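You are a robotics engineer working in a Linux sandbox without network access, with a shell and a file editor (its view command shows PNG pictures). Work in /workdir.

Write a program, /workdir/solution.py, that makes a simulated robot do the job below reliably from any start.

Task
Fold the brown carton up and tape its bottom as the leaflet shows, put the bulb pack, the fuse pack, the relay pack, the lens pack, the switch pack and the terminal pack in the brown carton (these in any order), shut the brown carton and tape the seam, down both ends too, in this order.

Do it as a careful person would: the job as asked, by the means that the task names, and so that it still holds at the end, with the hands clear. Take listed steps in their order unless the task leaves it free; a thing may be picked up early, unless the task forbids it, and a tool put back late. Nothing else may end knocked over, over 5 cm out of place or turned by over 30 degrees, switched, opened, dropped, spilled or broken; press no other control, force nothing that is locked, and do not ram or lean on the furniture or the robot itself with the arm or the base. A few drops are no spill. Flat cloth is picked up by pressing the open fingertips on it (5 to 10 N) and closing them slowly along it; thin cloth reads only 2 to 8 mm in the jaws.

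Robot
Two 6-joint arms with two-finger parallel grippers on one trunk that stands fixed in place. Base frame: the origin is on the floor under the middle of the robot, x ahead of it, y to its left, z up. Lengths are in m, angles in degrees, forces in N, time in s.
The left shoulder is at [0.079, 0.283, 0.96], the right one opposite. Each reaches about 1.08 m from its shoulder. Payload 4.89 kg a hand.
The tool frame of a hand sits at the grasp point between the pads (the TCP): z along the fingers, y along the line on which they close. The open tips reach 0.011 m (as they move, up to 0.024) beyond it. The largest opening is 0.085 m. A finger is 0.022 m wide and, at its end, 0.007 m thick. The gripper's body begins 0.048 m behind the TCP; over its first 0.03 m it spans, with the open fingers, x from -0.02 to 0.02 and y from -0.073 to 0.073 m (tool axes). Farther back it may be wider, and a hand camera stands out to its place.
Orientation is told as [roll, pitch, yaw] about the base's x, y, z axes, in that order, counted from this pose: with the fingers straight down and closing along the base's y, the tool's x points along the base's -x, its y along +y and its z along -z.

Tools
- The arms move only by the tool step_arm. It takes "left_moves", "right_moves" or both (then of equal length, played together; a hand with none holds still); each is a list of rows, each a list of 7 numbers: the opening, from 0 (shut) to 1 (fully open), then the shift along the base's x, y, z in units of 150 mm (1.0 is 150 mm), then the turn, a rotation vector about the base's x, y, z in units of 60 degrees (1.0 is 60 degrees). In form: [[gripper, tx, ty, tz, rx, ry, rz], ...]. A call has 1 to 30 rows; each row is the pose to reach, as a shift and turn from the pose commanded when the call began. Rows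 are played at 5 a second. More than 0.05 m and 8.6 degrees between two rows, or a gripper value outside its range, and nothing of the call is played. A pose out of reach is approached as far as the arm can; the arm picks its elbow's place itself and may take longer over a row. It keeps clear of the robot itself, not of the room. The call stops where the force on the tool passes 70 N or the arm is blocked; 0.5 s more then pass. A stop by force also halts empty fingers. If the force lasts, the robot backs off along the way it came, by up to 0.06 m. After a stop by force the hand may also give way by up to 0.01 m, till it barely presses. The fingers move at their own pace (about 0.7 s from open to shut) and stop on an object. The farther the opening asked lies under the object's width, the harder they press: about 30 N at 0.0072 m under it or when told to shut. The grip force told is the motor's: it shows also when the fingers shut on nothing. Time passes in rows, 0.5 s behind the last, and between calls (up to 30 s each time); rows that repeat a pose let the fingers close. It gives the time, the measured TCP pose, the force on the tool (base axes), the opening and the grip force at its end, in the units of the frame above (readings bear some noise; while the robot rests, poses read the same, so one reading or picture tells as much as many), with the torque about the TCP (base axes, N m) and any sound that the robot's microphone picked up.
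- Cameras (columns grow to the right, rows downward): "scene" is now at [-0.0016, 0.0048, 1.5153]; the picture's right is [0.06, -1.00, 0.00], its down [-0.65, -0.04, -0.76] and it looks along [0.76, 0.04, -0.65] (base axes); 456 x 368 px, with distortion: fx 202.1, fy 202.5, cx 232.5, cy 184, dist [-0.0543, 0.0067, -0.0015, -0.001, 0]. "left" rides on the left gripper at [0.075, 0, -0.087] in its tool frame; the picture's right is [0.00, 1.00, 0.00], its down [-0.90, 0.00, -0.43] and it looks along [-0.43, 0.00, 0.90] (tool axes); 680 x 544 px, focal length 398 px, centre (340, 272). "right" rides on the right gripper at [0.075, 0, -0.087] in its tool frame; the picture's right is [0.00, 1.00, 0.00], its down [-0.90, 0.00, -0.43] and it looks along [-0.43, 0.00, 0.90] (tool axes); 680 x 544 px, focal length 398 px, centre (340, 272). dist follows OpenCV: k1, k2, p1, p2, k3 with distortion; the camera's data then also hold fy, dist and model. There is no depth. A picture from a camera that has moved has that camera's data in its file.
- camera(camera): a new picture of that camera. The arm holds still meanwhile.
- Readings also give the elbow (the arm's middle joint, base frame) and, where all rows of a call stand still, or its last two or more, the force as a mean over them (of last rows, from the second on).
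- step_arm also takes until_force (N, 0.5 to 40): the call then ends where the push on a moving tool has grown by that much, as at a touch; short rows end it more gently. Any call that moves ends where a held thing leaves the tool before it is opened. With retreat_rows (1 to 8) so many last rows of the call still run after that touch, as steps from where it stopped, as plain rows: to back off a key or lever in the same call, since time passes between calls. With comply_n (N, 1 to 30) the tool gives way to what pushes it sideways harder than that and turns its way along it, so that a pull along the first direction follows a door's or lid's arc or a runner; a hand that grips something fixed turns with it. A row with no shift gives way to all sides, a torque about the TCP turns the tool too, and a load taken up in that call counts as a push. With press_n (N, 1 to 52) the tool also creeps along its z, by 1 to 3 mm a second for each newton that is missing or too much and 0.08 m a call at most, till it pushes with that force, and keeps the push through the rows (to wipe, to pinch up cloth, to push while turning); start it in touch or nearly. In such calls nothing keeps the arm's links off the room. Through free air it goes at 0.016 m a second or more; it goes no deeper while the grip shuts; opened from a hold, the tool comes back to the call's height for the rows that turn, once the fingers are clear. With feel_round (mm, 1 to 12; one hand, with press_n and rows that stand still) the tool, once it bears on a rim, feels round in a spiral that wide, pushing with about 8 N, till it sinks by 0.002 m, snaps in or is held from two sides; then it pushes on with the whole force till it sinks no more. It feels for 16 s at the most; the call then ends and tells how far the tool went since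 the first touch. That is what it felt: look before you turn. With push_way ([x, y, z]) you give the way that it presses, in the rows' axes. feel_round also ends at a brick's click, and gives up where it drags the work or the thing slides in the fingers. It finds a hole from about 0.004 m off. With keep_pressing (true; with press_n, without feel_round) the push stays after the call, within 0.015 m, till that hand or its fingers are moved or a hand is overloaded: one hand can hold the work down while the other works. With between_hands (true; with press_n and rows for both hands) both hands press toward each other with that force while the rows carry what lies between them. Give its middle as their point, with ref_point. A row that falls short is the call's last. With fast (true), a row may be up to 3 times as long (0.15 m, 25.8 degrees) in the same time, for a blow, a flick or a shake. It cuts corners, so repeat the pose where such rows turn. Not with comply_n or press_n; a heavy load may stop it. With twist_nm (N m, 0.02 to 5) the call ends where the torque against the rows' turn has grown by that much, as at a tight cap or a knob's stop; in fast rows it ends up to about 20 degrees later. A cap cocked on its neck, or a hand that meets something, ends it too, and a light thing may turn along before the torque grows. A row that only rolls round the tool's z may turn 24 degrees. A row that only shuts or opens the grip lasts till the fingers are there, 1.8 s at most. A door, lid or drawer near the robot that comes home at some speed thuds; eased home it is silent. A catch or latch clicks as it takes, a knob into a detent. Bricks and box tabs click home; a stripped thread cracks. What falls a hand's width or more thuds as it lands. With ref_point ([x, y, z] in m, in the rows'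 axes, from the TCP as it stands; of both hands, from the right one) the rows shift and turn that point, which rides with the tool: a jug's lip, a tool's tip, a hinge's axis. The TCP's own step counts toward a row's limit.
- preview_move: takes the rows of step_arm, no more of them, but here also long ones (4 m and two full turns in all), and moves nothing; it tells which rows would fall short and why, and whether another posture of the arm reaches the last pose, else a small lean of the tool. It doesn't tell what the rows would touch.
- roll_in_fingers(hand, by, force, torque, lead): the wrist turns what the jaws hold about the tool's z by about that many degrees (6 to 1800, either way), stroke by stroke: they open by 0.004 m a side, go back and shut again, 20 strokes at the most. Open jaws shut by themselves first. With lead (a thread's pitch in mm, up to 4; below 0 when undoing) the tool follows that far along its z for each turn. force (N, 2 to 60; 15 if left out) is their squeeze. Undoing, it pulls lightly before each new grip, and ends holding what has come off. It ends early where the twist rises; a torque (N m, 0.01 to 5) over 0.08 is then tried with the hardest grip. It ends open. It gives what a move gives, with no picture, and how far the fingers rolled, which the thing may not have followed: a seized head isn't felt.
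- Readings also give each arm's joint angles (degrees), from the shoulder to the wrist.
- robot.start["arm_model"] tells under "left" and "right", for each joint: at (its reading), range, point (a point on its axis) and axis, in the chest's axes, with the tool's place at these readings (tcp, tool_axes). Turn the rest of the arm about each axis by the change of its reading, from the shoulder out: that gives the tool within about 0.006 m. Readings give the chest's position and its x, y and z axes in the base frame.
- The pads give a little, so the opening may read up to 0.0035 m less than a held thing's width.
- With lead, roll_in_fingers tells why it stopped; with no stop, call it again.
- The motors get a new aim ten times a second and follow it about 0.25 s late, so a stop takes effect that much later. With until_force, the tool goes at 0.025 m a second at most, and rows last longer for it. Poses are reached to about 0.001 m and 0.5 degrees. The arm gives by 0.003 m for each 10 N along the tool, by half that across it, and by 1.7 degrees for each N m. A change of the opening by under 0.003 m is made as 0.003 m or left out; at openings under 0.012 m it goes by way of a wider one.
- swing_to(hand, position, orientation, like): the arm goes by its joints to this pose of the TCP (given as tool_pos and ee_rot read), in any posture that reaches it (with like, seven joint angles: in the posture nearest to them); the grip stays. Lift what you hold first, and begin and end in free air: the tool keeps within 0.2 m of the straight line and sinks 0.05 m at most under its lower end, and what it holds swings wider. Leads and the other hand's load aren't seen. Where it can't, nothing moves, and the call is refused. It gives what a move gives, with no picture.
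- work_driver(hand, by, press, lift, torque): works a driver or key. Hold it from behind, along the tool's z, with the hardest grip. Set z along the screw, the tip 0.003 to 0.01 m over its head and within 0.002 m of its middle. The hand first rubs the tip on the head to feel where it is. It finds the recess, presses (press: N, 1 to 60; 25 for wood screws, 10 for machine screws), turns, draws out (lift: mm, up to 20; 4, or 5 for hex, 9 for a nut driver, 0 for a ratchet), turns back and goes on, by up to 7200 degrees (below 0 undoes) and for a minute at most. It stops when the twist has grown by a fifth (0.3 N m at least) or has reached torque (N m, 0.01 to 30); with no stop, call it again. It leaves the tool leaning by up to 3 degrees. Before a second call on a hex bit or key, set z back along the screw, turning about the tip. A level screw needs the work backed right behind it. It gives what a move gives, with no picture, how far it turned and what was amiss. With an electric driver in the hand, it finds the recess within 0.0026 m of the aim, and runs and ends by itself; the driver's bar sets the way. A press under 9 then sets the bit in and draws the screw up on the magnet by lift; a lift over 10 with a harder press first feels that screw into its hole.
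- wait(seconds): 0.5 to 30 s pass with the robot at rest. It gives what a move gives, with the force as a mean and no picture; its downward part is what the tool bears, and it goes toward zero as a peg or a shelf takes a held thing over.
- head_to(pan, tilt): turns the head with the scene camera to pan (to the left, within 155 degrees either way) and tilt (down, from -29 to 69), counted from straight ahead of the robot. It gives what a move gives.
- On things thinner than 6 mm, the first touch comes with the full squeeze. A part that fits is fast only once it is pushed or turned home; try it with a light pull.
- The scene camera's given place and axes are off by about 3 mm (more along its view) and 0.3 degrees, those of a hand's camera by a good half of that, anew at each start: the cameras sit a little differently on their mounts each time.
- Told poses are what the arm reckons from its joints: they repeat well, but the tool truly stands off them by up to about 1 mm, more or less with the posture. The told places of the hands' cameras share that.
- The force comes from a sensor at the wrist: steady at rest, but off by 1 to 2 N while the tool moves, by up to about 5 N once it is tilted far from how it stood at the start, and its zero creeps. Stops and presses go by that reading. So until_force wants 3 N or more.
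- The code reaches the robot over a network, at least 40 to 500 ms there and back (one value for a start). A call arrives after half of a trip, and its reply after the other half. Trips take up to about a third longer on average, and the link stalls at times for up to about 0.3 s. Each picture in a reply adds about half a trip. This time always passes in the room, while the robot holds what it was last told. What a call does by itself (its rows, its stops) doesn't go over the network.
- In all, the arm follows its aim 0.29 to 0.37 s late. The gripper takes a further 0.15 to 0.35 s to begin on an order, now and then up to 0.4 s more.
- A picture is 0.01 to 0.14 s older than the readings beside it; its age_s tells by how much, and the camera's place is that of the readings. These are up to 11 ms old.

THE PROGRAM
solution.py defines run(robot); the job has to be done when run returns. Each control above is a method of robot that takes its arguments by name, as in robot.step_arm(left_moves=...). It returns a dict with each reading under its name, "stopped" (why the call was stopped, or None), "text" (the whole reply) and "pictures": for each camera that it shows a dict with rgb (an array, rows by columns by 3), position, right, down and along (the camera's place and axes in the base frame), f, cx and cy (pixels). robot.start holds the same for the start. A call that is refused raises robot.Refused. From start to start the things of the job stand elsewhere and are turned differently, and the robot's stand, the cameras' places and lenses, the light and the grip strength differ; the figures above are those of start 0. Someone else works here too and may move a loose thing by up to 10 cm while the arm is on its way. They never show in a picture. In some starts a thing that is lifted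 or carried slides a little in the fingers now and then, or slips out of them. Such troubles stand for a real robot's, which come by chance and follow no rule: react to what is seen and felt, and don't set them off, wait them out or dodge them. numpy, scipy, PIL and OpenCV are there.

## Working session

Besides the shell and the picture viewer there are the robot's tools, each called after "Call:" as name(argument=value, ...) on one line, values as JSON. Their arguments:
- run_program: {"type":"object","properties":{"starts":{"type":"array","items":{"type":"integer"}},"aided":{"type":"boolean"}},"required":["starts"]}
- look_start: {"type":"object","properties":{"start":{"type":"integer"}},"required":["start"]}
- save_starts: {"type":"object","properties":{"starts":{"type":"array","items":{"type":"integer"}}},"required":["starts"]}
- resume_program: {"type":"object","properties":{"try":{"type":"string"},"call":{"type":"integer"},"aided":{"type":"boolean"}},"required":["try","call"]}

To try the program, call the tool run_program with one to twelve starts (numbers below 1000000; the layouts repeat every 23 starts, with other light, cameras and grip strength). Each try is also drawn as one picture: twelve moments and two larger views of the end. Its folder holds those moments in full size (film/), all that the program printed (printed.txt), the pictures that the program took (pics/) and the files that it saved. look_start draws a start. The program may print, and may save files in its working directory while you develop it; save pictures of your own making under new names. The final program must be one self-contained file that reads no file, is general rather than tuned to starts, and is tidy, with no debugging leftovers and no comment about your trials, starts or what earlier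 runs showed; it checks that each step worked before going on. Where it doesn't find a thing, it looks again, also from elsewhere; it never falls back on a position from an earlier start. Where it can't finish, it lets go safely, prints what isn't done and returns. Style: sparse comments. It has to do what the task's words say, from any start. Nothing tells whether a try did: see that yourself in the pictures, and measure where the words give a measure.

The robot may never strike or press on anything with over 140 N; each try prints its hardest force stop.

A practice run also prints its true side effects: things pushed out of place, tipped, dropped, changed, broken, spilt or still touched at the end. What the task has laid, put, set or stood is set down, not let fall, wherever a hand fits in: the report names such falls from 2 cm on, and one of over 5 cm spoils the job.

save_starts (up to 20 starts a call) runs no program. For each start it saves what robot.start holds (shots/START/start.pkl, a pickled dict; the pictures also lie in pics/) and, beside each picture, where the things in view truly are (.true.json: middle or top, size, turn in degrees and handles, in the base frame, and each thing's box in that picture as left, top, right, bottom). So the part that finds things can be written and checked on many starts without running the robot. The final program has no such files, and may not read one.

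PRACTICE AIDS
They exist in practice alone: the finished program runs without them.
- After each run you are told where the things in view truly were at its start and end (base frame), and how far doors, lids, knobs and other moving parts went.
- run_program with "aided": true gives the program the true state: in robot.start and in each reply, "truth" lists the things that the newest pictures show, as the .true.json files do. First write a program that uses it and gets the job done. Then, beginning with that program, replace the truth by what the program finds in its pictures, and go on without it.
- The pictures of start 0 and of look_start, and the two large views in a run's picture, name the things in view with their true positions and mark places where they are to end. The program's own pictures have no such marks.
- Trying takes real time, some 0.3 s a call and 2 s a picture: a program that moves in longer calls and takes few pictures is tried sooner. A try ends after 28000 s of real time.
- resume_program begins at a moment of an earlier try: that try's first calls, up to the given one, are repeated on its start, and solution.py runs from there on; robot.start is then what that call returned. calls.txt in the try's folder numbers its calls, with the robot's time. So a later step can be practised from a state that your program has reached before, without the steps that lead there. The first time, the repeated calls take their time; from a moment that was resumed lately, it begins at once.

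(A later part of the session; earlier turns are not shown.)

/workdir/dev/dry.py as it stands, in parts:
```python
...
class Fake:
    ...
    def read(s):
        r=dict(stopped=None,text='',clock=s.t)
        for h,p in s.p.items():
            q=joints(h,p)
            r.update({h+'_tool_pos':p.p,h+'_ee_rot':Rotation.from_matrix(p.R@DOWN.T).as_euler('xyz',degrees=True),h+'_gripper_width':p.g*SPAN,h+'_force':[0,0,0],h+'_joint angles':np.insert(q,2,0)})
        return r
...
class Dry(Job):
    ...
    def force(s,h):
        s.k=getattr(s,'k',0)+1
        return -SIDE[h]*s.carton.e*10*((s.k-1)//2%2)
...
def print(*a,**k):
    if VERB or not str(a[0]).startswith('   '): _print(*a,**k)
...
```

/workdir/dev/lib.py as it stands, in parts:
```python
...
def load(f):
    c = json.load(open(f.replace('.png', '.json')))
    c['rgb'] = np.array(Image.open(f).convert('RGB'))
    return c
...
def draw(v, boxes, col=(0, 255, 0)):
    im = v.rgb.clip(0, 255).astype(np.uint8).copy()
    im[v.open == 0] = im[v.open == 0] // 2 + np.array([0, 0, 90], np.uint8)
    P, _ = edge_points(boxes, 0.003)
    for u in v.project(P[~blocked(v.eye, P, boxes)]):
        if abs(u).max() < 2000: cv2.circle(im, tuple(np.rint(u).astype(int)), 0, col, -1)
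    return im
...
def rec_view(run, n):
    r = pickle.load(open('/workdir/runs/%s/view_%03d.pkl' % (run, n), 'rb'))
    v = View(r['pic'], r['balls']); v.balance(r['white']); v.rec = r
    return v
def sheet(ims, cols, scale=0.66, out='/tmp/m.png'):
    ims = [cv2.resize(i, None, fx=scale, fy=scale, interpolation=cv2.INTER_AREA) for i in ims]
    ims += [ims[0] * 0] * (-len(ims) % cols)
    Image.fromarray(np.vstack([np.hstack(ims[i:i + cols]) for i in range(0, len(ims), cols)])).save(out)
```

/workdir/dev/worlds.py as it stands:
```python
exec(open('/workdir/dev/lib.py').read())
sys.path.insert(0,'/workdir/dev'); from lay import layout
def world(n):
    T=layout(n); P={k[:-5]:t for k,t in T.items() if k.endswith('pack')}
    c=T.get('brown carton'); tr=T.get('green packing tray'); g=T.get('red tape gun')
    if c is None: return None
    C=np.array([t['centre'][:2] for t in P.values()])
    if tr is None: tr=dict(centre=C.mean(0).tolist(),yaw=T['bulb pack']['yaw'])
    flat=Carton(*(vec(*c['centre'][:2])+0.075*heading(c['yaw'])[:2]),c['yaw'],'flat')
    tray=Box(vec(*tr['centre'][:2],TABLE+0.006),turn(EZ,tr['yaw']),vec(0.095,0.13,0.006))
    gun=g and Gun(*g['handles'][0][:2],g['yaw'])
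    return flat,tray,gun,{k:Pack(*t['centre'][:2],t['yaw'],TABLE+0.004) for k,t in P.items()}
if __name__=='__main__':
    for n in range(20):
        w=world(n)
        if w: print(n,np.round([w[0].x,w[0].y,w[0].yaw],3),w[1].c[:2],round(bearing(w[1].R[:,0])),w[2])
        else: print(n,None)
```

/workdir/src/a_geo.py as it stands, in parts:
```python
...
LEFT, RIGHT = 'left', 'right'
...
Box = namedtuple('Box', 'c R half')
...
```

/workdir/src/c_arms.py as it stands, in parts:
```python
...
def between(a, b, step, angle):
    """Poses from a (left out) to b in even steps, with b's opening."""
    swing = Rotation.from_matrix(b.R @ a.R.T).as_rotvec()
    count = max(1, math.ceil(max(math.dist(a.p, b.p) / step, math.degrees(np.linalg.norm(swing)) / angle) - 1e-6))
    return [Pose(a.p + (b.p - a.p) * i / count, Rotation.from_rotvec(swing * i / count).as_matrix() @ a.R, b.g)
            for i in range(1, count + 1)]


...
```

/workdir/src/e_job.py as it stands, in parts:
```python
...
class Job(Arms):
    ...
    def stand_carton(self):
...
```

View /tmp/m.png

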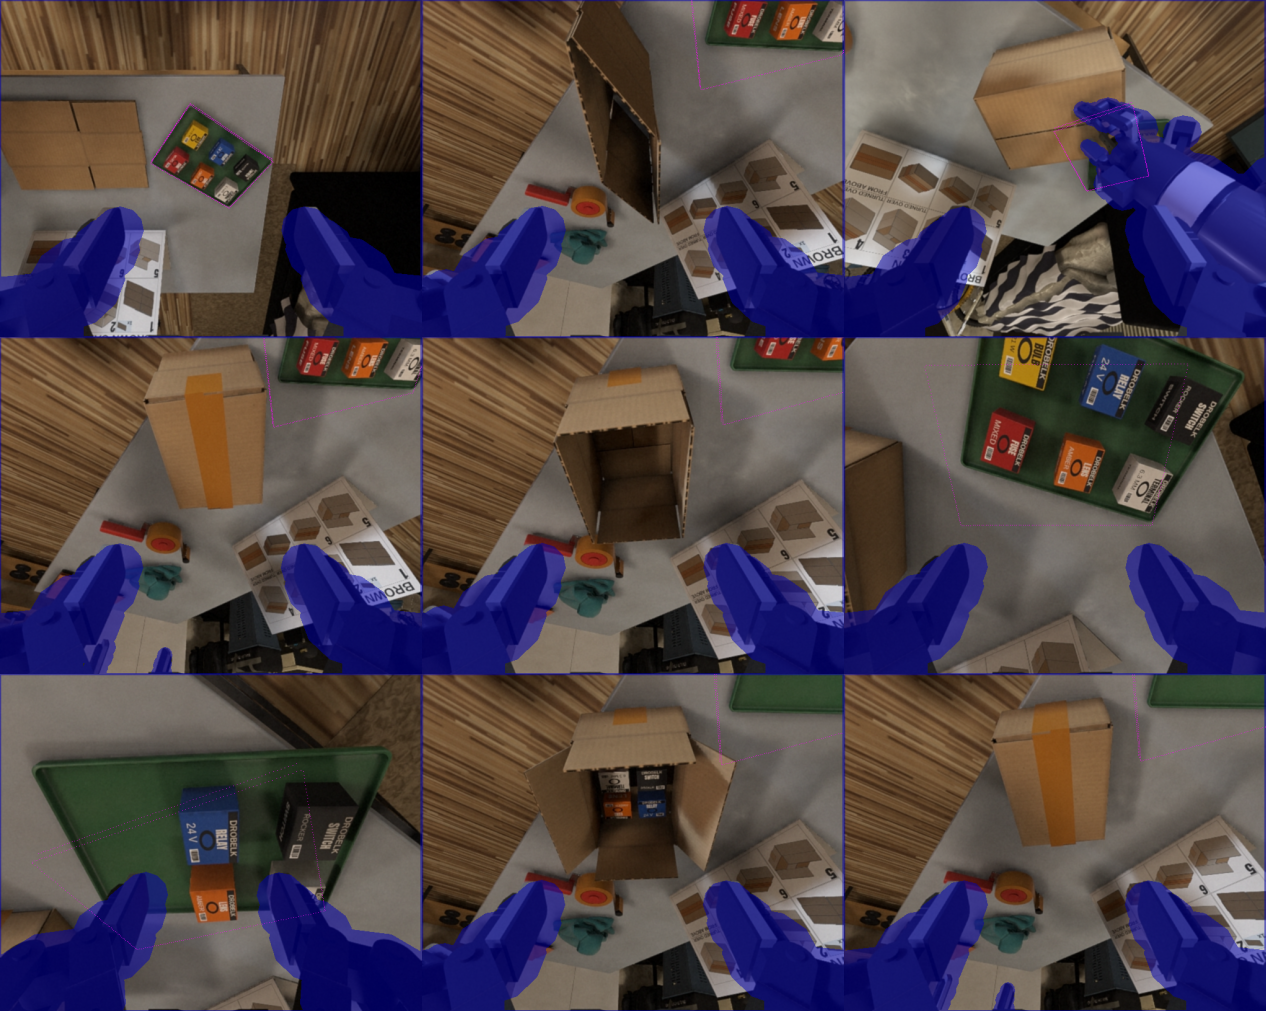

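```bash
cd /workdir && python3 - <<'E'
exec(open('dev/lib.py').read())
run='048_start17'
s=pickle.load(open('runs/%s/state_005.pkl'%run,'rb')); tray=Box(**s['tray'][2])
ims=[draw(rec_view(run,n),[tray],(255,0,255)) for n in (10,11)]
for f in ('00_0s','01_43s'):
    im=np.array(Image.open('runs/%s/film/%s.png'%(run,f)).convert('RGB')); print(im.shape)
    h,w=im.shape[:2]
    ims.append(cv2.resize(im[int(h*.35):int(h*.85),int(w*.2):int(w*.7)],(680,544),interpolation=cv2.INTER_CUBIC))
sheet(ims,2,.85)
for n in (4,10,11,30):
    r=rec_view(run,n).rec
    print(n,{k:np.round(t['centre'][:2],3) for k,t in r['truth'].items() if 'pack' in k})
E
```

```text
(400, 640, 3)
(400, 640, 3)
4 {'bulb pack': array([0.812, 0.025]), 'fuse pack': array([ 0.882, -0.025]), 'relay pack': array([0.858, 0.09 ]), 'lens pack': array([0.928, 0.04 ]), 'switch pack': array([0.904, 0.155]), 'terminal pack': array([0.974, 0.105])}
10 {'bulb pack': array([0.812, 0.025]), 'fuse pack': array([ 0.882, -0.025]), 'relay pack': array([0.858, 0.09 ]), 'lens pack': array([0.928, 0.04 ]), 'switch pack': array([0.904, 0.155]), 'terminal pack': array([0.974, 0.105]), 'green packing tray': array([0.893, 0.065])}
11 {'bulb pack': array([0.812, 0.025]), 'fuse pack': array([ 0.882, -0.025]), 'relay pack': array([0.858, 0.09 ]), 'lens pack': array([0.928, 0.04 ]), 'switch pack': array([0.904, 0.155]), 'terminal pack': array([0.974, 0.105]), 'green packing tray': array([0.893, 0.065])}
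30 {'bulb pack': array([0.792, 0.106]), 'fuse pack': array([0.842, 0.037]), 'relay pack': array([0.857, 0.153]), 'lens pack': array([0.907, 0.084]), 'switch pack': array([0.922, 0.2  ]), 'terminal pack': array([0.972, 0.131])}
```

View /tmp/m.png

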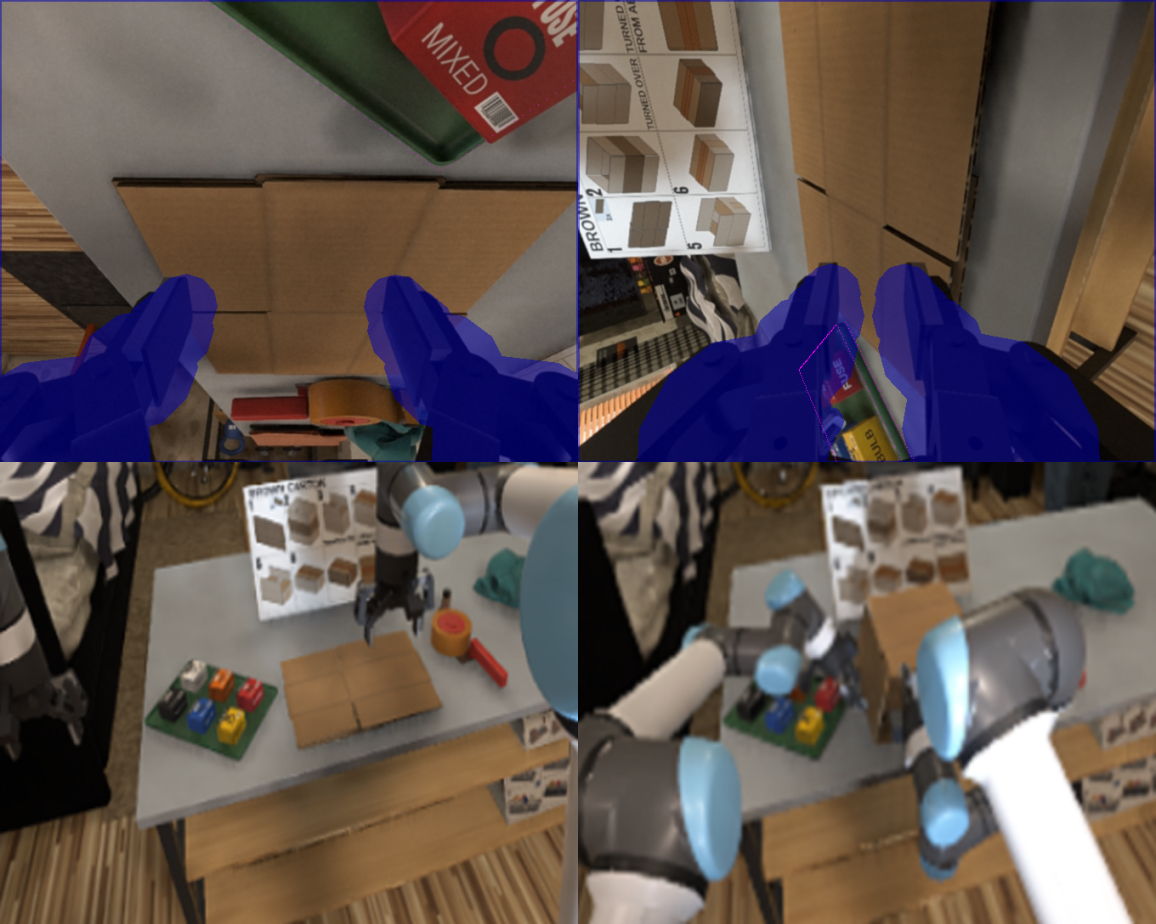

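```bash
cd /workdir && cat > dev/e33.py <<'E'
def script(job):
    def tray(tag):
        out = job.robot.camera(camera='scene')
        T = {t['name']: t for t in out.get('truth') or []}
        print('   #%d %s' % (job.robot.n, tag), np.round(job.pose(RIGHT).p, 3), job.force(RIGHT), [(k[:5], np.round(T[k]['centre'], 3).tolist()) for k in ('green packing tray', 'fuse pack', 'bulb pack', 'brown carton') if k in T])
    do = job.do
    def slow(ways, **how):
        if job.bearers and how.get('angle') == 5:
            last = job.aim[RIGHT]
            for pose in ways[RIGHT]:
                for p in between(last, pose, 0.04, 12):
                    do({RIGHT: [p]}, **how); tray('swing')
                last = pose
        else:
            do(ways, **how); tray('stage')
    job.do = slow
    job.stand_carton()
E
dev/build dev/e33.py 048_start17/state_005.pkl
```

```text
2194 lines
```

Call:
resume_program(try="048_start17", call=5, aided=true)

```text
start 17: the program crashed; ended at 11 s after 0 calls; force stops 0; side effects: none; picture: runs/049_start17/film.png
truly, at the start (base frame, m): bulb pack middle [0.812, 0.025, 0.742], turned -33.0 degrees; brown carton inside top [0.813, -0.215, 0.798], turned -90.0 degrees; fuse pack middle [0.882, -0.025, 0.742], turned -38.0 degrees; relay pack middle [0.858, 0.09, 0.742], turned -34.0 degrees; lens pack middle [0.928, 0.04, 0.742], turned -31.0 degrees; switch pack middle [0.904, 0.155, 0.742], turned -37.0 degrees; terminal pack middle [0.974, 0.105, 0.742], turned -35.0 degrees; brown carton back bottom flap middle [0.769, -0.365, 0.731], turned to 0.0 degrees (shut 90.0, open 0.0); brown carton front bottom flap middle [0.769, -0.215, 0.722], turned to 0.0 degrees (shut 90.0, open 0.0); brown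 carton left bottom flap middle [0.773, -0.185, 0.728], turned to 0.0 degrees (shut 90.0, open 0.0); brown carton back wall middle [0.855, -0.365, 0.731], turned to 178.0 degrees (shut 90.0, open 0.0); brown carton left wall middle [0.855, -0.185, 0.728], turned to 2.0 degrees (shut 90.0, open 0.0); brown carton back top flap middle [0.942, -0.365, 0.731], turned to 0.0 degrees (shut 90.0, open 0.0); brown carton front top flap middle [0.942, -0.215, 0.722], turned to 0.0 degrees (shut 90.0, open 0.0); brown carton left top flap middle [0.938, -0.185, 0.728], turned to 0.0 degrees (shut 90.0, open 0.0); green packing tray middle [0.893, 0.065, 0.726], turned -35.0 degrees
truly, at the end (base frame, m): bulb pack middle [0.812, 0.025, 0.742], turned -33.0 degrees; brown carton inside top [0.813, -0.215, 0.798], turned -90.0 degrees; fuse pack middle [0.882, -0.025, 0.742], turned -38.0 degrees; relay pack middle [0.858, 0.09, 0.742], turned -34.0 degrees; lens pack middle [0.928, 0.04, 0.742], turned -31.0 degrees; switch pack middle [0.904, 0.155, 0.742], turned -37.0 degrees; terminal pack middle [0.974, 0.105, 0.742], turned -35.0 degrees
truly, parts that move: brown carton back bottom flap turns from 90 (shut) to 0 (open) degrees: 0 at the start, 0 to 0 on the way, 0 at the end; brown carton front bottom flap turns from 90 (shut) to 0 (open) degrees: 0 at the start, 0 to 0 on the way, 0 at the end; brown carton left bottom flap turns from 90 (shut) to 0 (open) degrees: 0 at the start, 0 to 0 on the way, 0 at the end; brown carton back wall turns from 90 (shut) to 0 (open) degrees: 178 at the start, 178 to 178 on the way, 178 at the end; brown carton left wall turns from 90 (shut) to 0 (open) degrees: 2 at the start, 2 to 2 on the way, 2 at the end; brown carton back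 top flap turns from 90 (shut) to 0 (open) degrees: 0 at the start, 0 to 0 on the way, 0 at the end; brown carton front top flap turns from 90 (shut) to 0 (open) degrees: 0 at the start, 0 to 0 on the way, 0 at the end; brown carton left top flap turns from 90 (shut) to 0 (open) degrees: 0 at the start, 0 to 0 on the way, 0 at the end
FAILED #5 AttributeError("Can't get local object 'script.<locals>.slow'") ['mark:2136', 'dump:2109']
Traceback (most recent call last):
  File "solution.py", line 2176, in run
    job.mark('end')
    ~~~~~~~~^^^^^^^
  File "solution.py", line 2136, in mark
    dump('state', {k: freeze(v) for k, v in vars(self).items() if k not in ('robot', 'reading')})
    ~~~~^^^^^^^^^^^^^^^^^^^^^^^^^^^^^^^^^^^^^^^^^^^^^^^^^^^^^^^^^^^^^^^^^^^^^^^^^^^^^^^^^^^^^^^^^
  File "solution.py", line 2109, in dump
    pickle.dump(data, open('%s_%03d.pkl' % (kind, LAST['job'].robot.n), 'wb'))
    ~~~~~~~~~~~^^^^^^^^^^^^^^^^^^^^^^^^^^^^^^^^^^^^^^^^^^^^^^^^^^^^^^^^^^^^^^^
AttributeError: Can't get local object 'script.<locals>.slow'
```

```bash
cd /workdir && sed -i 's/    do = job.do$/    do = Job.do.__get__(job)/; s/    job.do = slow/    Dev.do = lambda self, ways, **how: slow(ways, **how)/' dev/e33.py && dev/build dev/e33.py 048_start17/state_005.pkl
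```

```text
2194 lines
```

Call:
resume_program(try="048_start17", call=5, aided=true)

```text
start 17: the program ran to its end; ended at 93 s after 60 calls; force stops 0; side effects: post tray was pushed out of place; picture: runs/050_start17/film.png
truly, at the start (base frame, m): bulb pack middle [0.812, 0.025, 0.742], turned -33.0 degrees; brown carton inside top [0.813, -0.215, 0.798], turned -90.0 degrees; fuse pack middle [0.882, -0.025, 0.742], turned -38.0 degrees; relay pack middle [0.858, 0.09, 0.742], turned -34.0 degrees; lens pack middle [0.928, 0.04, 0.742], turned -31.0 degrees; switch pack middle [0.904, 0.155, 0.742], turned -37.0 degrees; terminal pack middle [0.974, 0.105, 0.742], turned -35.0 degrees; brown carton back bottom flap middle [0.769, -0.365, 0.731], turned to 0.0 degrees (shut 90.0, open 0.0); brown carton front bottom flap middle [0.769, -0.215, 0.722], turned to 0.0 degrees (shut 90.0, open 0.0); brown carton left bottom flap middle [0.773, -0.185, 0.728], turned to 0.0 degrees (shut 90.0, open 0.0); brown carton back wall middle [0.855, -0.365, 0.731], turned to 178.0 degrees (shut 90.0, open 0.0); brown carton left wall middle [0.855, -0.185, 0.728], turned to 2.0 degrees (shut 90.0, open 0.0); brown carton back top flap middle [0.942, -0.365, 0.731], turned to 0.0 degrees (shut 90.0, open 0.0); brown carton front top flap middle [0.942, -0.215, 0.722], turned to 0.0 degrees (shut 90.0, open 0.0); brown carton left top flap middle [0.938, -0.185, 0.728], turned to 0.0 degrees (shut 90.0, open 0.0); green packing tray middle [0.893, 0.065, 0.726], turned -35.0 degrees
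truly, at the end (base frame, m): brown carton middle [0.692, -0.156, 0.844], turned -48.0 degrees; bulb pack middle [0.789, 0.107, 0.742], turned -52.0 degrees; brown carton inside top [0.749, -0.105, 0.886], turned -48.0 degrees; fuse pack middle [0.839, 0.037, 0.742], turned -57.0 degrees; relay pack middle [0.854, 0.154, 0.742], turned -53.0 degrees; lens pack middle [0.904, 0.084, 0.742], turned -50.0 degrees; switch pack middle [0.919, 0.2, 0.742], turned -56.0 degrees; terminal pack middle [0.969, 0.131, 0.742], turned -54.0 degrees; brown carton left bottom flap middle [0.696, -0.096, 0.926], turned to 0.0 degrees (shut 90.0, open 0.0); brown carton front bottom flap middle [0.693, -0.156, 0.93], turned to 0.8 degrees (shut 90.0, open 0.0); brown carton right bottom flap middle [0.836, -0.256, 0.926], turned to -0.1 degrees (shut 90.0, open 0.0); brown carton back bottom flap middle [0.84, -0.194, 0.93], turned to -2.4 degrees (shut 90.0, open 0.0); brown carton left wall middle [0.696, -0.096, 0.844], turned to 31.6 degrees (shut 90.0, open 0.0); brown carton right wall middle [0.836, -0.256, 0.844], turned to 31.6 degrees (shut 90.0, open 0.0); brown carton back wall middle [0.839, -0.196, 0.844], turned to 148.4 degrees (shut 90.0, open 0.0); brown carton left top flap middle [0.696, -0.095, 0.762], turned to -1.4 degrees (shut 90.0, open 0.0)
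truly, parts that move: brown carton back bottom flap turns from 90 (shut) to 0 (open) degrees: 0 at the start, -17.1 to 2 on the way, -2.4 at the end; brown carton front bottom flap turns from 90 (shut) to 0 (open) degrees: 0 at the start, 0 to 1.4 on the way, 0.8 at the end; brown carton left bottom flap turns from 90 (shut) to 0 (open) degrees: 0 at the start, 0 to 0 on the way, 0 at the end; brown carton back wall turns from 90 (shut) to 0 (open) degrees: 178 at the start, 109.5 to 178 on the way, 148.4 at the end; brown carton left wall turns from 90 (shut) to 0 (open) degrees: 2 at the start, 2 to 70.5 on the way, 31.6 at the end; brown carton back top flap turns from 90 (shut) to 0 (open) degrees: 0 at the start, 0 to 2.2 on the way, 1.5 at the end; brown carton front top flap turns from 90 (shut) to 0 (open) degrees: 0 at the start, 0 to 2.3 on the way, 1.4 at the end; brown carton left top flap turns from 90 (shut) to 0 (open) degrees: 0 at the start, -1.4 to 0 on the way, -1.4 at the end
OK
```

```bash
cd /workdir && cut -c1-220 runs/050_start17/log.txt
```

```text
== #5 t11 stand_carton fla(0.8535 -0.2933 -89.6 c90 n0 f0 r0 l0) 01:24
   #7 stage [ 0.66  -0.44   1.221] [ 0.3  0.  -0.4] [('green', [0.893, 0.065, 0.726]), ('fuse ', [0.882, -0.025, 0.742]), ('bulb ', [0.812, 0.025, 0.742])]
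   #10 stage [ 0.681 -0.3    0.835] [ 1.   1.8 -2.2] [('green', [0.893, 0.065, 0.726]), ('fuse ', [0.882, -0.025, 0.742]), ('bulb ', [0.812, 0.025, 0.742])]
   #13 stays q0.86
   #15 stage [ 0.706 -0.299  0.75 ] [ 0.5  2.  -1.9] [('fuse ', [0.882, -0.025, 0.742]), ('bulb ', [0.812, 0.025, 0.742]), ('brown', [0.855, -0.215, 0.722])]
   #17 stage [ 0.706 -0.299  0.751] [ 0.8  1.9 -2.2] [('fuse ', [0.882, -0.025, 0.742]), ('bulb ', [0.812, 0.025, 0.742]), ('brown', [0.855, -0.215, 0.722])]
   #19 stage [ 0.743 -0.299  0.77 ] [ 0.2  2.8 -4.1] [('fuse ', [0.882, -0.025, 0.742]), ('bulb ', [0.812, 0.025, 0.742]), ('brown', [0.864, -0.215, 0.727])]
   #21 stage [ 0.737 -0.297  0.776] [ 0.4  2.3 -4. ] [('fuse ', [0.882, -0.025, 0.742]), ('bulb ', [0.812, 0.025, 0.742]), ('brown', [0.865, -0.215, 0.734])]
   #23 stopped in row 14 (left hand): the held thing left the tool; the commanded pose is now the measured one
   #25 stage [ 0.733 -0.273  0.812] [ 2.7  0.4 -0.1] [('fuse ', [0.882, -0.025, 0.742]), ('bulb ', [0.812, 0.025, 0.742]), ('brown', [0.869, -0.22, 0.723])]
   #27 stage [ 0.733 -0.271  0.811] [ 2.9  3.6 -2.9] [('green', [0.893, 0.065, 0.726]), ('fuse ', [0.882, -0.025, 0.742]), ('bulb ', [0.812, 0.025, 0.742]), ('brown', [0.867, -0.214, 0.722])]
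   #30 stage [ 0.733 -0.271  0.811] [ 2.9  4.3 -3.2] [('fuse ', [0.882, -0.025, 0.742]), ('bulb ', [0.812, 0.025, 0.742]), ('brown', [0.867, -0.214, 0.722])]
   #32 swing [ 0.732 -0.271  0.839] [ 2.2  3.4 -3.7] [('fuse ', [0.882, -0.025, 0.742]), ('bulb ', [0.812, 0.025, 0.742]), ('brown', [0.859, -0.219, 0.729])]
   #34 swing [ 0.733 -0.272  0.867] [ 1.6  3.2 -3.3] [('fuse ', [0.882, -0.025, 0.742]), ('bulb ', [0.812, 0.025, 0.742]), ('brown', [0.847, -0.222, 0.741])]
   #36 swing [ 0.732 -0.272  0.896] [ 1.4  2.7 -3.2] [('fuse ', [0.882, -0.025, 0.742]), ('bulb ', [0.812, 0.025, 0.742]), ('brown', [0.832, -0.225, 0.756])]
   #38 swing [ 0.733 -0.256  0.917] [ 1.7  1.2 -2.9] [('fuse ', [0.882, -0.025, 0.742]), ('bulb ', [0.812, 0.025, 0.742]), ('brown', [0.817, -0.209, 0.761])]
   #40 swing [ 0.734 -0.239  0.937] [ 1.1  0.5 -2.8] [('fuse ', [0.863, 0.002, 0.742]), ('bulb ', [0.8, 0.061, 0.742]), ('brown', [0.799, -0.189, 0.771])]
   #42 swing [ 0.735 -0.223  0.958] [ 0.7  0.8 -2.3] [('fuse ', [0.844, 0.032, 0.742]), ('bulb ', [0.792, 0.1, 0.742]), ('brown', [0.772, -0.17, 0.787])]
   #44 swing [ 0.736 -0.208  0.978] [ 0.   0.  -2.3] [('fuse ', [0.839, 0.037, 0.742]), ('bulb ', [0.789, 0.107, 0.742]), ('brown', [0.738, -0.159, 0.806])]
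   #46 swing [ 0.737 -0.192  0.999] [ 0.   0.  -2.7] [('fuse ', [0.839, 0.037, 0.742]), ('bulb ', [0.789, 0.107, 0.742]), ('brown', [0.705, -0.159, 0.825])]
   #48 swing [ 0.752 -0.179  0.995] [-0.1 -0.9  0.5] [('fuse ', [0.839, 0.037, 0.742]), ('bulb ', [0.789, 0.107, 0.742]), ('brown', [0.702, -0.146, 0.832])]
   #50 swing [ 0.768 -0.165  0.99 ] [-0.1 -0.5  2. ] [('fuse ', [0.839, 0.037, 0.742]), ('bulb ', [0.789, 0.107, 0.742]), ('brown', [0.703, -0.132, 0.84])]
   #52 swing [ 0.782 -0.152  0.985] [ 1.  -0.7  2.6] [('fuse ', [0.839, 0.037, 0.742]), ('bulb ', [0.789, 0.107, 0.742]), ('brown', [0.703, -0.123, 0.845])]
   #54 stage [ 0.797 -0.136  0.98 ] [-2.2  2.  28.7] [('fuse ', [0.839, 0.037, 0.742]), ('bulb ', [0.789, 0.107, 0.742]), ('brown', [0.695, -0.153, 0.848])]
   #57 stage [ 0.797 -0.139  1.034] [ 0.2 -0.2 -0.3] [('fuse ', [0.839, 0.037, 0.742]), ('bulb ', [0.789, 0.107, 0.742]), ('brown', [0.692, -0.156, 0.844])]
   #59 stage [ 0.797 -0.138  1.034] [-0.3 -0.3  0. ] [('fuse ', [0.839, 0.037, 0.742]), ('bulb ', [0.789, 0.107, 0.742]), ('brown', [0.692, -0.156, 0.844])]
   #62 stage [ 0.648 -0.244  1.151] [-0.1 -0.2 -1.5] [('fuse ', [0.839, 0.037, 0.742]), ('bulb ', [0.789, 0.107, 0.742]), ('brown', [0.692, -0.156, 0.844])]
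   #65 see inv(0.7640 -0.1761 -47.2 c31 n0 f0 r0 l0) q0.90 err e-1.3 f-1.6 yaw0.8 bbf=-2 btf=2 fbf=1 ftf=1 lbf=0 ltf=-1 lw=32 rbf=-0
== #65 t93 end inv(0.7640 -0.1761 -47.2 c31 n0 f0 r0 l0) 01:26
```

```bash
cd /workdir && cat dev/dry.py dev/ed.py; ls shots | tr '\n' ' '
```

```text
exec(open('/workdir/dev/worlds.py').read().split("if __name__")[0])
import pickle, traceback
EDGE={0:.676,2:.676,6:.676,9:.676,11:.584,12:.584,13:.63,16:.676,17:.676,1:.584,5:.584,7:.676,8:.63,10:.63,14:.676,15:.584,19:.63}
class Fake:
    Refused=type('Refused',(Exception,),{})
    def __init__(s):
        s.p={LEFT:Pose(vec(.7064,.3743,1.0026),DOWN,1),RIGHT:Pose(vec(.58,-.208,.968),DOWN,1)}; s.t=0; s.n=0; s.start=s.read(); s.bad=[]
    def read(s):
        r=dict(stopped=None,text='',clock=s.t)
        for h,p in s.p.items():
            q=joints(h,p)
            r.update({h+'_tool_pos':p.p,h+'_ee_rot':Rotation.from_matrix(p.R@DOWN.T).as_euler('xyz',degrees=True),h+'_gripper_width':p.g*SPAN,h+'_force':[0,0,0],h+'_joint angles':np.insert(q,2,0)})
        return r
    def wait(s,seconds): s.t+=seconds; s.n+=1; return s.read()
    def step_arm(s,until_force=None,**m):
        s.n+=1
        for k,rows in m.items():
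            h=k[:-6]; a=b=s.p[h]; assert 1<=len(rows)<=30
            for r in rows:
                c=Pose(a.p+vec(*r[1:4])*.15,Rotation.from_rotvec(np.radians(vec(*r[4:])*60)).as_matrix()@a.R,r[0])
                assert math.dist(b.p,c.p)<=.05 and np.linalg.norm(rotvec(c.R@b.R.T))<=8.6 and 0<=r[0]<=1,(r,)
                q=joints(h,c); q0=joints(h,b)
                if q is None or freedom(q)<-0.031 or (q<LIMITS[:,0]).any() or (q>LIMITS[:,1]).any() or abs(q-q0).max()>100: raise Failed('FAKE reach %s %s %s'%(h,c.p,q))
                b=c
            s.p[h]=b
        s.t+=len(rows)*.2+.5
        return s.read()
class Dry(Job):
    def check_pinch(s,*h): pass
    def check_loads(s): pass
    def width(s,h): return .022 if hasattr(s,"aim") and s.aim[h].g==0 and h==RIGHT and not s.packs else Job.width(s,h)
    def clasp(s,h,w): s.grip(**{h:w/SPAN}); return True
    def squeeze(s,h): return 5
    def see_carton(s,free=(),viewpoints=dict.fromkeys(SIDE,VIEWPOINTS),others=()): s.view_of(s.carton.middle+EZ*.02,viewpoints,.42)
    def stays(s,h): return True
    def pack_stays(s,name,h): return True
    def seek_packs(s,names,place): s.park(RIGHT); s.view_of(place,{LEFT:STEEP_VIEWPOINTS},.3); s.packs=dict(s.true_packs)
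    def tip_carton(s): s.k=0; Job.tip_carton(s)
    def views(s,*h): return [None]*len(h)
    def bear(s,h,stage,way,force,*a): s.do(stage(0)); return 0
    def resting_force(s,h): return np.zeros(3)
    def force(s,h):
        s.k=getattr(s,'k',0)+1
        return -SIDE[h]*s.carton.e*10*((s.k-1)//2%2)
bears_label=lambda *a:True
tape_share=lambda *a:1
fit_gun=lambda v,g,far:(g,1)
find_roller=lambda v,e,p,hold:hold
fmt=lambda c:'(%.3f %.3f %d)'%(c.x,c.y,c.yaw)
_print=print
VERB=len(sys.argv)>3
def print(*a,**k):
    if VERB or not str(a[0]).startswith('   '): _print(*a,**k)
def setup(n):
    if n==17:
        W=pickle.load(open('/workdir/dev/worlds.pkl','rb'))[17]; tray=Box(*W[2]); flat=Carton(.85,-.31,-90,'flat'); gun=Gun(*W[4]); packs=world(16)[3]
        packs={k:replace(p,x=p.x+.012,y=p.y+.022) for k,p in packs.items()}
    else: flat,tray,gun,packs=world(n)
    j=Dry(Fake()); j.edge=EDGE[n]; j.end=tray.c[1]+.165; j.tray=tray; j.carton=flat
    j.gun=gun or Gun(j.edge+.115,flat.y-.3-.08*(n==13),10); j.true_packs=packs
    return j
def upright(s):
    s.carton=s.spot=s.work_spot('upright',(0.05,0.035,0.02)); s.carton=replace(s.carton,left=-36,right=-36)
Dry.upright=upright
if __name__=='__main__':
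  for n in map(int,sys.argv[2].split(',')) if len(sys.argv)>2 else sorted(EDGE):
    j=setup(n); t0=time.time(); out=[]
    try:
        j.overview(SURVEYS[0])
        for st in sys.argv[1].split(','):
            getattr(j,st)(); out.append('%s(%.2f %.2f %d)'%(st[:4],j.carton.x-j.edge,j.carton.y,j.carton.yaw))
        print(n,'ok',*out[-4:],'t%.0f calls %d cpu %.0f'%(j.robot.t,j.robot.n,time.time()-t0))
    except Exception as e:
        print(n,'FAIL',*out[-2:],repr(e)[:120],[f.name+':%d'%f.lineno for f in traceback.extract_tb(e.__traceback__)][1:5])
def sub(f,*pairs):
    f='/workdir/src/'+{'a':'a_geo','b':'b_see','c':'c_arms','d':'d_ways','e':'e_job','z':'z_run'}.get(f,f)+'.py' if '/' not in f else f
    s=open(f).read()
    for a,b in pairs:
        assert s.count(a)==1,(a,s.count(a))
        s=s.replace(a,b)
    open(f,'w').write(s)
def cut(f,a,b,new):
    f='/workdir/src/'+{'a':'a_geo','b':'b_see','c':'c_arms','d':'d_ways','e':'e_job','z':'z_run'}.get(f,f)+'.py' if '/' not in f else f
    s=open(f).read(); assert s.count(a)==1,(a,s.count(a))
    i=s.index(a); j=s.index(b,i+1) if b else len(s)
    open(f,'w').write(s[:i]+new+s[j:])
0 1 10 11 12 13 14 15 16 17 18 19 2 3 4 5 6 7 8 9 
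```

```bash
cd /workdir && cat src/b_see.py
```

```text
# ---------------------------------------------------------------- seeing

CORNERS = np.array(list(itertools.product((-1, 1), repeat=3)), float)
EDGES = np.array([(i, j) for i in range(8) for j in range(i) if np.abs(CORNERS[i] - CORNERS[j]).sum() == 2])
MAP_STEP, MAP_X, MAP_Y = 0.002, (0.4, 1.25), (-0.95, 0.6)
MAP = np.stack(np.meshgrid(np.arange(*MAP_X, MAP_STEP), np.arange(*MAP_Y, MAP_STEP), indexing='ij'), axis=-1)


def tints(rgb):
    """Lightness, warmth and greenness of white-balanced colours."""
    r, g, b = np.moveaxis(rgb, -1, 0)
    total = r + g + b + 0.08
    return np.stack([total / 3, (r - b) / total, (g - (r + b) / 2) / total], axis=-1).astype(np.float32)


class View:
    """A hand camera's picture with the pixels that the robot hides marked."""

    def __init__(self, picture, balls):
        self.eye = vec(*picture['position'])
        self.R = np.column_stack([picture['right'], picture['down'], picture['along']])
        self.f, self.centre = picture['f'], vec(picture['cx'], picture['cy'])
        self.rgb = cv2.GaussianBlur(np.asarray(picture['rgb'], np.float32), (0, 0), 0.7)
        self.tint = None
        self.open = np.zeros(self.rgb.shape[:2], np.uint8)
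        self.open[2:-2, 2:-2] = 1
        ring = np.array([heading(a) for a in range(0, 360, 30)])
        for *p, r in balls:
            ray = vec(*p) - self.eye
            if ray @ self.R[:, 2] > r:
                rim = self.project(p + ring @ frame(ray, self.R[:, 0]).T * (r * 1.15 + 0.002))
                cv2.fillConvexPoly(self.open, np.clip(rim, -3000, 3000).astype(np.int32), 0)

    def balance(self, white):
        self.tint = tints(self.rgb / white)

    def project(self, points):
        d = (points - self.eye) @ self.R
        return self.centre + self.f * d[..., :2] / np.maximum(d[..., 2:], 0.005)

    def on_plane(self, pixels, z):
        rays = np.concatenate([(pixels - self.centre) / self.f, np.ones_like(pixels[..., :1])], axis=-1) @ self.R.T
        return self.eye + rays * (z - self.eye[2]) / np.minimum(rays[..., 2:], -1e-3)

    def sample(self, image, pixels):
        pixels = pixels.astype(np.float32)
        return cv2.remap(image, pixels[..., 0], pixels[..., 1], cv2.INTER_LINEAR)

    def outline(self, boxes):
        mask = np.zeros_like(self.open)
        for box in boxes:
            corners = np.clip(self.project(box.c + (CORNERS * box.half) @ box.R.T), -5000, 5000)
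            cv2.fillConvexPoly(mask, cv2.convexHull(np.rint(corners * 16).astype(np.int32)), 1, shift=4)
        return mask

    def from_above(self, image, z, hidden=()):
        """The image laid on the level z of the map, and where it is valid."""
        pixels = self.project(np.dstack([MAP, np.full(MAP.shape[:2], z)]))
        return self.sample(image, pixels), self.sample(self.open & (1 - self.outline(hidden)), pixels) > 0


def blocked(eye, points, boxes):
    hit = np.zeros(len(points), bool)
    rays = eye - points
    rays /= np.linalg.norm(rays, axis=1, keepdims=True)
    for box in boxes:
        start, way = (points + rays * 0.0015 - box.c) @ box.R, rays @ box.R + 1e-9
        a, b = (-box.half - start) / way, (box.half - start) / way
        hit |= np.maximum(np.minimum(a, b).max(axis=1), 0) < np.maximum(a, b).min(axis=1)
    return hit


def edge_points(boxes, spacing):
    """Points along the boxes' longer edges, with their directions."""
    points, ways = [], []
    for box in boxes:
        corners = box.c + (CORNERS * box.half) @ box.R.T
        for a, b in corners[EDGES]:
            length = math.dist(a, b)
            count = int(length / spacing + 0.501) if length > 0.015 else 0
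            points += [a + (b - a) * (i + 0.5) / count for i in range(count)]
            ways += [(b - a) / length] * count
    return np.array(points), np.array(ways)


def contrast_profiles(view, boxes, points, ways, reach, hidden, edge):
    """For each visible edge point: its normal in the picture and how well each shift along that fits."""
    pixels = view.project(points)
    normals = (view.project(points + ways * 0.001) - pixels)[:, ::-1] * (1, -1)
    normals /= np.linalg.norm(normals, axis=1, keepdims=True) + 1e-9
    seen = (view.sample(view.open, pixels[None])[0] > 0) & ~blocked(view.eye, points, list(boxes) + list(hidden))
    pixels, normals = pixels[seen], normals[seen]
    if not seen.any():
        return seen, normals, np.zeros((0, 2 * reach + 1)), np.zeros(0, bool)
    filled = view.sample(view.outline(boxes), np.stack([pixels + normals * 2.2, pixels - normals * 2.2]))
    normals[filled[0] > filled[1]] *= -1
    rim = filled[0] != filled[1]
    line = pixels[:, None] + normals[:, None] * np.arange(-reach - 2, reach + 3)[:, None]
    tint, valid = view.sample(view.tint, line), view.sample(view.open, line) > 0
    tint[..., 0] = 0.25 * np.log(tint[..., 0] + 0.12)
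    change = (tint[:, :-4] + tint[:, 1:-3] - tint[:, 3:-1] - tint[:, 4:]) / 2
    if edge is None:
        # an outline has a plain ground outside it, unlike print
        sharp = np.linalg.norm(change * (1.4, 1, 2), axis=2)
        beyond = np.pad(sharp, ((0, 0), (0, 9)))
        clutter = np.max([beyond[:, k:k + sharp.shape[1]] for k in (5, 7, 9)], axis=0)
        score = np.where(rim[:, None], np.tanh(sharp / 0.06) * (1 - 0.7 * np.tanh(clutter / (sharp + 0.05))), 0.3 * np.tanh(sharp / 0.06))
    else:
        score = np.tanh(np.linalg.norm(change, axis=2) / 0.12)
        # card is warmer than the table, but not than the floor in front of it
        rim &= view.on_plane(pixels + normals * 4, TABLE)[:, 0] > edge + 0.003
        score = np.where(rim[:, None], np.tanh(np.maximum(change[..., 1], 0) / 0.06), 0.3 * score)
    return seen, normals, score * (valid[:, :-4] & valid[:, 4:]), rim


def fit(views, thing, spans, rounds=4, hidden=(), edge=None, spacing=0.012):
    """Shifts the named fields of thing, within spans, till its edges meet those in the pictures.

    Returns the thing and the mean fit of its outline, from 0 to 1."""
    names, span = list(spans), vec(*spans.values())
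    draws = np.random.default_rng(0).uniform(-1, 1, (min(4000, 40 ** len(span)), len(span)))
    draws[0] = 0
    quality = 0.0
    for _ in range(rounds):
        boxes = thing.boxes()
        points, ways = edge_points(boxes, spacing)
        moved = [edge_points(replace(thing, **{n: getattr(thing, n) + s * 0.01}).boxes(), spacing)[0] for n, s in zip(names, span)]
        total, rims = np.zeros(len(draws)), []
        for view in views:
            slopes = np.stack([view.project(m) - view.project(points) for m in moved], axis=2) * 100
            inside = view.sample(view.open, view.project(points)[None])[0] > 0
            if not inside.any():
                continue
            reach = int(np.clip(np.percentile(np.linalg.norm(slopes[inside], axis=1).sum(axis=1), 90), 8, 120))
            seen, normals, score, rim = contrast_profiles(view, boxes, points, ways, reach, hidden, edge)
            if seen.any():
                shifts = draws @ np.einsum('ni,nij->jn', normals, slopes[seen])
                smooth = gaussian_filter1d(score, max(0.8, reach / 14), axis=1, mode='constant')
                at = np.clip(shifts + reach, 0, 2 * reach - 0.001)
                rows, low = np.arange(len(score)), at.astype(int)
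                total += (smooth[rows, low] * (1 + low - at) + smooth[rows, low + 1] * (at - low)).sum(axis=1)
                rims.append((score[rim], low[:, rim]))
        best = int(total.argmax())
        thing = replace(thing, **{n: float(getattr(thing, n) + d) for n, d in zip(names, draws[best] * span)})
        slack = np.arange(-2, 4)[:, None]
        found = [s[np.arange(len(s)), np.clip(low[best] + slack, 0, s.shape[1] - 1)].max(axis=0) for s, low in rims]
        quality = float(sum(v.sum() for v in found) / (sum(len(v) for v in found) + 3))
        span = span / 2.5
    return thing, quality


def quality_of(found):
    return found[1]


def fit_carton(views, guess, edge, far, free=()):
    """The carton within far of the guess, with the angles named in free fitted as well."""
    place = dict(x=far, y=far, yaw=far * 400)
    carton, _ = fit(views, guess, {**place, 'corner': 14} if 'corner' in free else place, 3, edge=edge)
    for name in FLAPS:
        if name in free:
            carton, _ = fit(views, carton, {name: 22}, 2, edge=edge)
    return fit(views, carton, dict(x=0.003, y=0.003, yaw=1.5, **dict.fromkeys(free, 3)), 3, edge=edge)


def search_carton(views, guess, edge, free):
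    """The carton up to about 0.12 m and 30 degrees from the guess."""
    ring = [replace(guess, x=guess.x + r * cos(a), y=guess.y + r * sin(a), yaw=guess.yaw + d)
            for r, step in ((0.0, 360), (0.045, 60), (0.09, 30)) for a in range(0, 360, step) for d in (-14, 14)]
    rough = sorted((fit(views, g, dict(x=0.03, y=0.03, yaw=16), 2, edge=edge, spacing=0.03) for g in ring), key=quality_of)
    return max((fit_carton(views, carton, edge, 0.015, free) for carton, _ in rough[-3:]), key=quality_of)


def outline_fit(views, carton, edge):
    return fit(views, carton, dict(x=0.004, y=0.004, yaw=1), 2, edge=edge)[1]


def largest(mask, opening=3):
    mask = cv2.morphologyEx(mask.astype(np.uint8), cv2.MORPH_OPEN, np.ones((opening, opening), np.uint8))
    count, labels, stats, _ = cv2.connectedComponentsWithStats(mask)
    return [labels == i for i in 1 + np.argsort(-stats[1:, cv2.CC_STAT_AREA])[:min(6, count - 1)]]


def rectangle(mask):
    """Middle, long side's heading, length and width of the rectangle round a patch of the map."""
    middle, (a, b), angle = cv2.minAreaRect(MAP[mask].astype(np.float32))
    return vec(*middle, 0), wrap(angle if a > b else angle + 90, 180), max(a, b), min(a, b)


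def table_white(view):
    rgb, valid = view.from_above(view.rgb, TABLE)
    rgb = rgb[valid & (MAP[..., 0] > 0.7) & (MAP[..., 0] < 1.0) & (MAP[..., 1] < 0.15)]
    tint = tints(rgb / 128)
    grey = (np.abs(tint[:, 1] - 0.02) < 0.1) & (np.abs(tint[:, 2]) < 0.05) & (tint[:, 0] > 0.4)
    if grey.sum() < 500:
        raise Failed('the table was not seen')
    return np.median(rgb[grey], axis=0)


def top_map(views, z, hidden=()):
    """The tints of the views laid on the level z; each place from the camera that is nearest above it."""
    out, nearest = np.full((*MAP.shape[:2], 3), np.nan, np.float32), np.full(MAP.shape[:2], 9.0)
    for view in views:
        tint, valid = view.from_above(view.tint, z, hidden)
        distance = np.linalg.norm(MAP - view.eye[:2], axis=2)
        valid &= distance < nearest
        out[valid], nearest[valid] = tint[valid], distance[valid]
    return np.moveaxis(out, -1, 0)


def find_table(views):
    """The front edge's x and the top's left end."""
    light, warm, green = top_map(views, TABLE)
    patches = largest((np.abs(warm) < 0.06) & (np.abs(green) < 0.035) & (light > 0.45), 5)
    if not patches or patches[0].sum() < 20000:
        return None
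    grey = patches[0]
    fronts = MAP[grey.argmax(axis=0), 0, 0][grey.sum(axis=0) > 30]
    ends = MAP[0, grey.shape[1] - 1 - grey[:, ::-1].argmax(axis=1), 1][grey.sum(axis=1) > 30]
    return float(np.percentile(fronts, 35)), float(np.percentile(ends, 60))


def find_tray(views, top):
    light, warm, green = top_map(views, TABLE + 0.008)
    for patch in largest(top & (green > 0.06) & (warm > -0.1) & (warm < 0.12)):
        middle, yaw, length, width = rectangle(patch)
        if abs(length - 0.26) < 0.035 and abs(width - 0.19) < 0.035:
            return Box(middle + EZ * (TABLE + 0.006), turn(EZ, yaw), vec(0.13, 0.095, 0.006))


def find_flat_carton(views, top, edge):
    light, warm, green = top_map(views, TABLE + 0.008)
    card = top & (warm > 0.11) & (warm < 0.32) & (np.abs(green) < 0.04)
    for patch in largest(cv2.morphologyEx(card.astype(np.uint8), cv2.MORPH_CLOSE, np.ones((3, 3))), 11):
        middle, yaw, length, width = rectangle(patch)
        if 0.3 < length < 0.42 and 0.17 < width < 0.3:
            guess = Carton(*middle[:2], wrap(yaw + 90, 180) - 90, 'flat')
            carton, quality = fit(views, guess, dict(x=0.04, y=0.04, yaw=8), edge=edge)
            if quality > 0.6:
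                return carton


def fit_gun(views, guess, far):
    handle, quality = fit(views, Handle(guess.x, guess.y, guess.yaw), dict(x=far, y=far, yaw=far * 500), 4, guess.boxes()[1:], spacing=0.006)
    return Gun(handle.x, handle.y, handle.yaw), quality


def find_gun(views, top):
    """The gun from its long red handle, with the roll beyond one end and to the left of it."""
    found = [(None, 0.72)]
    for view in views:
        light, warm, green = top_map([view], TABLE + 0.04)
        for patch in largest(top & (warm > 0.12) & (green < -0.075)):
            middle, yaw, length, width = rectangle(patch)
            if 0.1 < length < 0.16 and 0.015 < width < 0.055:
                for way in (yaw, yaw + 180):
                    roll = np.linalg.norm(MAP - (middle + turn(EZ, way) @ ROLL)[:2], axis=2) < 0.045
                    if (warm[roll] > 0.08).mean() > 0.75 and (green[roll] < -0.035).mean() > 0.25:
                        found.append(fit_gun(views, Gun(*middle[:2], wrap(way)), 0.02))
    return max(found, key=quality_of)[0]


PACK_TINTS = {
    'bulb': lambda light, warm, green: (warm > 0.25) & (green > 0.05),
    'fuse': lambda light, warm, green: (warm > 0.25) & (green < -0.13),
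    'relay': lambda light, warm, green: warm < -0.16,
    'lens': lambda light, warm, green: (warm > 0.33) & (green > -0.13) & (green < 0.05),
    'switch': lambda light, warm, green: (light < 0.45) & (np.abs(green) < 0.035) & (warm > -0.11) & (warm < 0.11 + 0.1 * (light < 0.2)),
    'terminal': lambda light, warm, green: (light > 0.5) & (np.abs(green) < 0.04) & (np.abs(warm) < 0.13),
}


def bears_label(view, name, pack, hidden):
    """Whether the top face shows the pack's colour, with print on it."""
    box, = pack.boxes()
    points = box.c + np.array(list(itertools.product(*[np.linspace(-0.8, 0.8, 32)] * 2, [1]))) * box.half @ box.R.T
    pixels = view.project(points).reshape(32, 32, 2)
    seen = (view.sample(view.open, pixels) > 0) & ~blocked(view.eye, points, hidden).reshape(32, 32)
    tint = view.sample(view.tint, pixels)
    printed = np.hypot(*np.gradient(np.log(tint[..., 0] + 0.03))) > 0.08
    return seen.mean() > 0.25 and PACK_TINTS[name](*tint[seen].T).mean() > 0.3 and printed[seen].mean() > 0.25


def fit_pack(view, name, guess, yaws, hidden):
    """The pack within about 0.015 m of the guess and how well it fits."""
    found = (None, 0.0)
    for (dx, dy), yaw in itertools.product(((0, 0), (0.01, 0), (-0.01, 0), (0, 0.01), (0, -0.01)), yaws):
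        pack = replace(guess, x=guess.x + dx, y=guess.y + dy, yaw=guess.yaw + yaw)
        pack, _ = fit([view], pack, dict(x=0.009, y=0.009, yaw=20), 2, hidden, spacing=0.005)
        pack, quality = fit([view], pack, dict(x=0.003, y=0.003, yaw=5), 2, hidden, spacing=0.005)
        if quality > found[1] and bears_label(view, name, pack, hidden):
            found = (pack, quality)
        if found[1] > 0.87:
            break
    return found


def find_pack(view, name, region, floor_at, hidden):
    """A pack by its colour and print; it may stand on any of its sides."""
    tint = top_map([view], TABLE + 0.04, hidden)
    printed = np.hypot(*np.gradient(np.log(tint[0] + 0.1))) > 0.12
    share = np.prod([np.minimum(cv2.blur((mask & region).astype(np.float32), (19, 19)), most)
                     for mask, most in ((PACK_TINTS[name](*tint), 0.7), (printed, 0.4))], axis=0)
    places = []
    while len(places) < 5 and share.max() > 0.02:
        places.append(MAP[np.unravel_index(share.argmax(), share.shape)])
        share[np.linalg.norm(MAP - places[-1], axis=2) < 0.02] = 0
    found = (None, 0.68)
    for order, handicap in (((0, 1, 2), 0.0), ((0, 2, 1), 0.06), ((1, 2, 0), 0.06)):
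        for x, y in places:
            if found[1] < 0.8:
                guess = Pack(x, y, 0, floor_at(x, y), tuple(PACK[i] for i in order))
                pack, quality = fit_pack(view, name, guess, (0, 45, 90, 135), hidden)
                found = max(found, (pack, quality - handicap), key=quality_of)
    return found[0]


def find_roller(view, empty, hand, hold):
    """The hold with the roller where its tape has come into the picture; the jaws fix the plane that it lies in."""
    ahead, _, across = (hand.R @ hold.R).T
    a, b = np.meshgrid(np.arange(-0.05, 0.04, 0.001), np.arange(-0.08, 0.08, 0.001), indexing='ij')
    pixels = view.project(hand.p + hand.R @ hold.roller + a[..., None] * ahead + b[..., None] * across)
    tint = view.sample(view.tint, pixels)
    new = np.linalg.norm(tint - empty.sample(empty.tint, pixels), axis=2) > 0.07
    tape = (new & (tint[..., 1] > 0.2) & (np.abs(tint[..., 2]) < 0.09) & (view.sample(view.open, pixels) > 0)).astype(np.float32)
    pattern = np.full((26, 58), -1.0, np.float32)
    pattern[:18, 5:53] = 1
    score = cv2.matchTemplate(tape, pattern, cv2.TM_CCORR) / (pattern > 0).sum()
    i, j = np.unravel_index(score.argmax(), score.shape)
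    if score[i, j] < 0.6:
        return None
    roller = hold.roller + hold.R @ vec(a[i + 18, 0] - ROLLER_RADIUS - 0.001, 0, b[0, j + 29] - 0.0005)
    return gun_hold(90 - math.degrees(math.atan2(-roller[0], roller[2])) - 1.2)._replace(roller=roller)


def tape_share(views, carton, k):
    """How much of the seam (k is 0) or of the top of an end wall (k is 1 or -1) is under tape."""
    if k:
        line, normal = [carton.on_lid(k * (LONG / 2 + CARD), 0, -z) for z in np.linspace(0.01, 0.032, 8)], k * carton.e
    else:
        line, normal = [carton.on_lid(s, 0, 0) for s in np.linspace(-0.095, 0.095, 20)], EZ
    points = np.array(line)[:, None] + vec(-0.052, -0.008, 0.008, 0.052)[:, None] * carton.f
    view = max(views, key=lambda view: unit(view.eye - line[4]) @ normal)
    warm = view.sample(view.tint, view.project(points))[..., 1]
    return float((warm[:, 1:3].min(axis=1) > warm[:, ::3].min(axis=1) + 0.06).mean())
```

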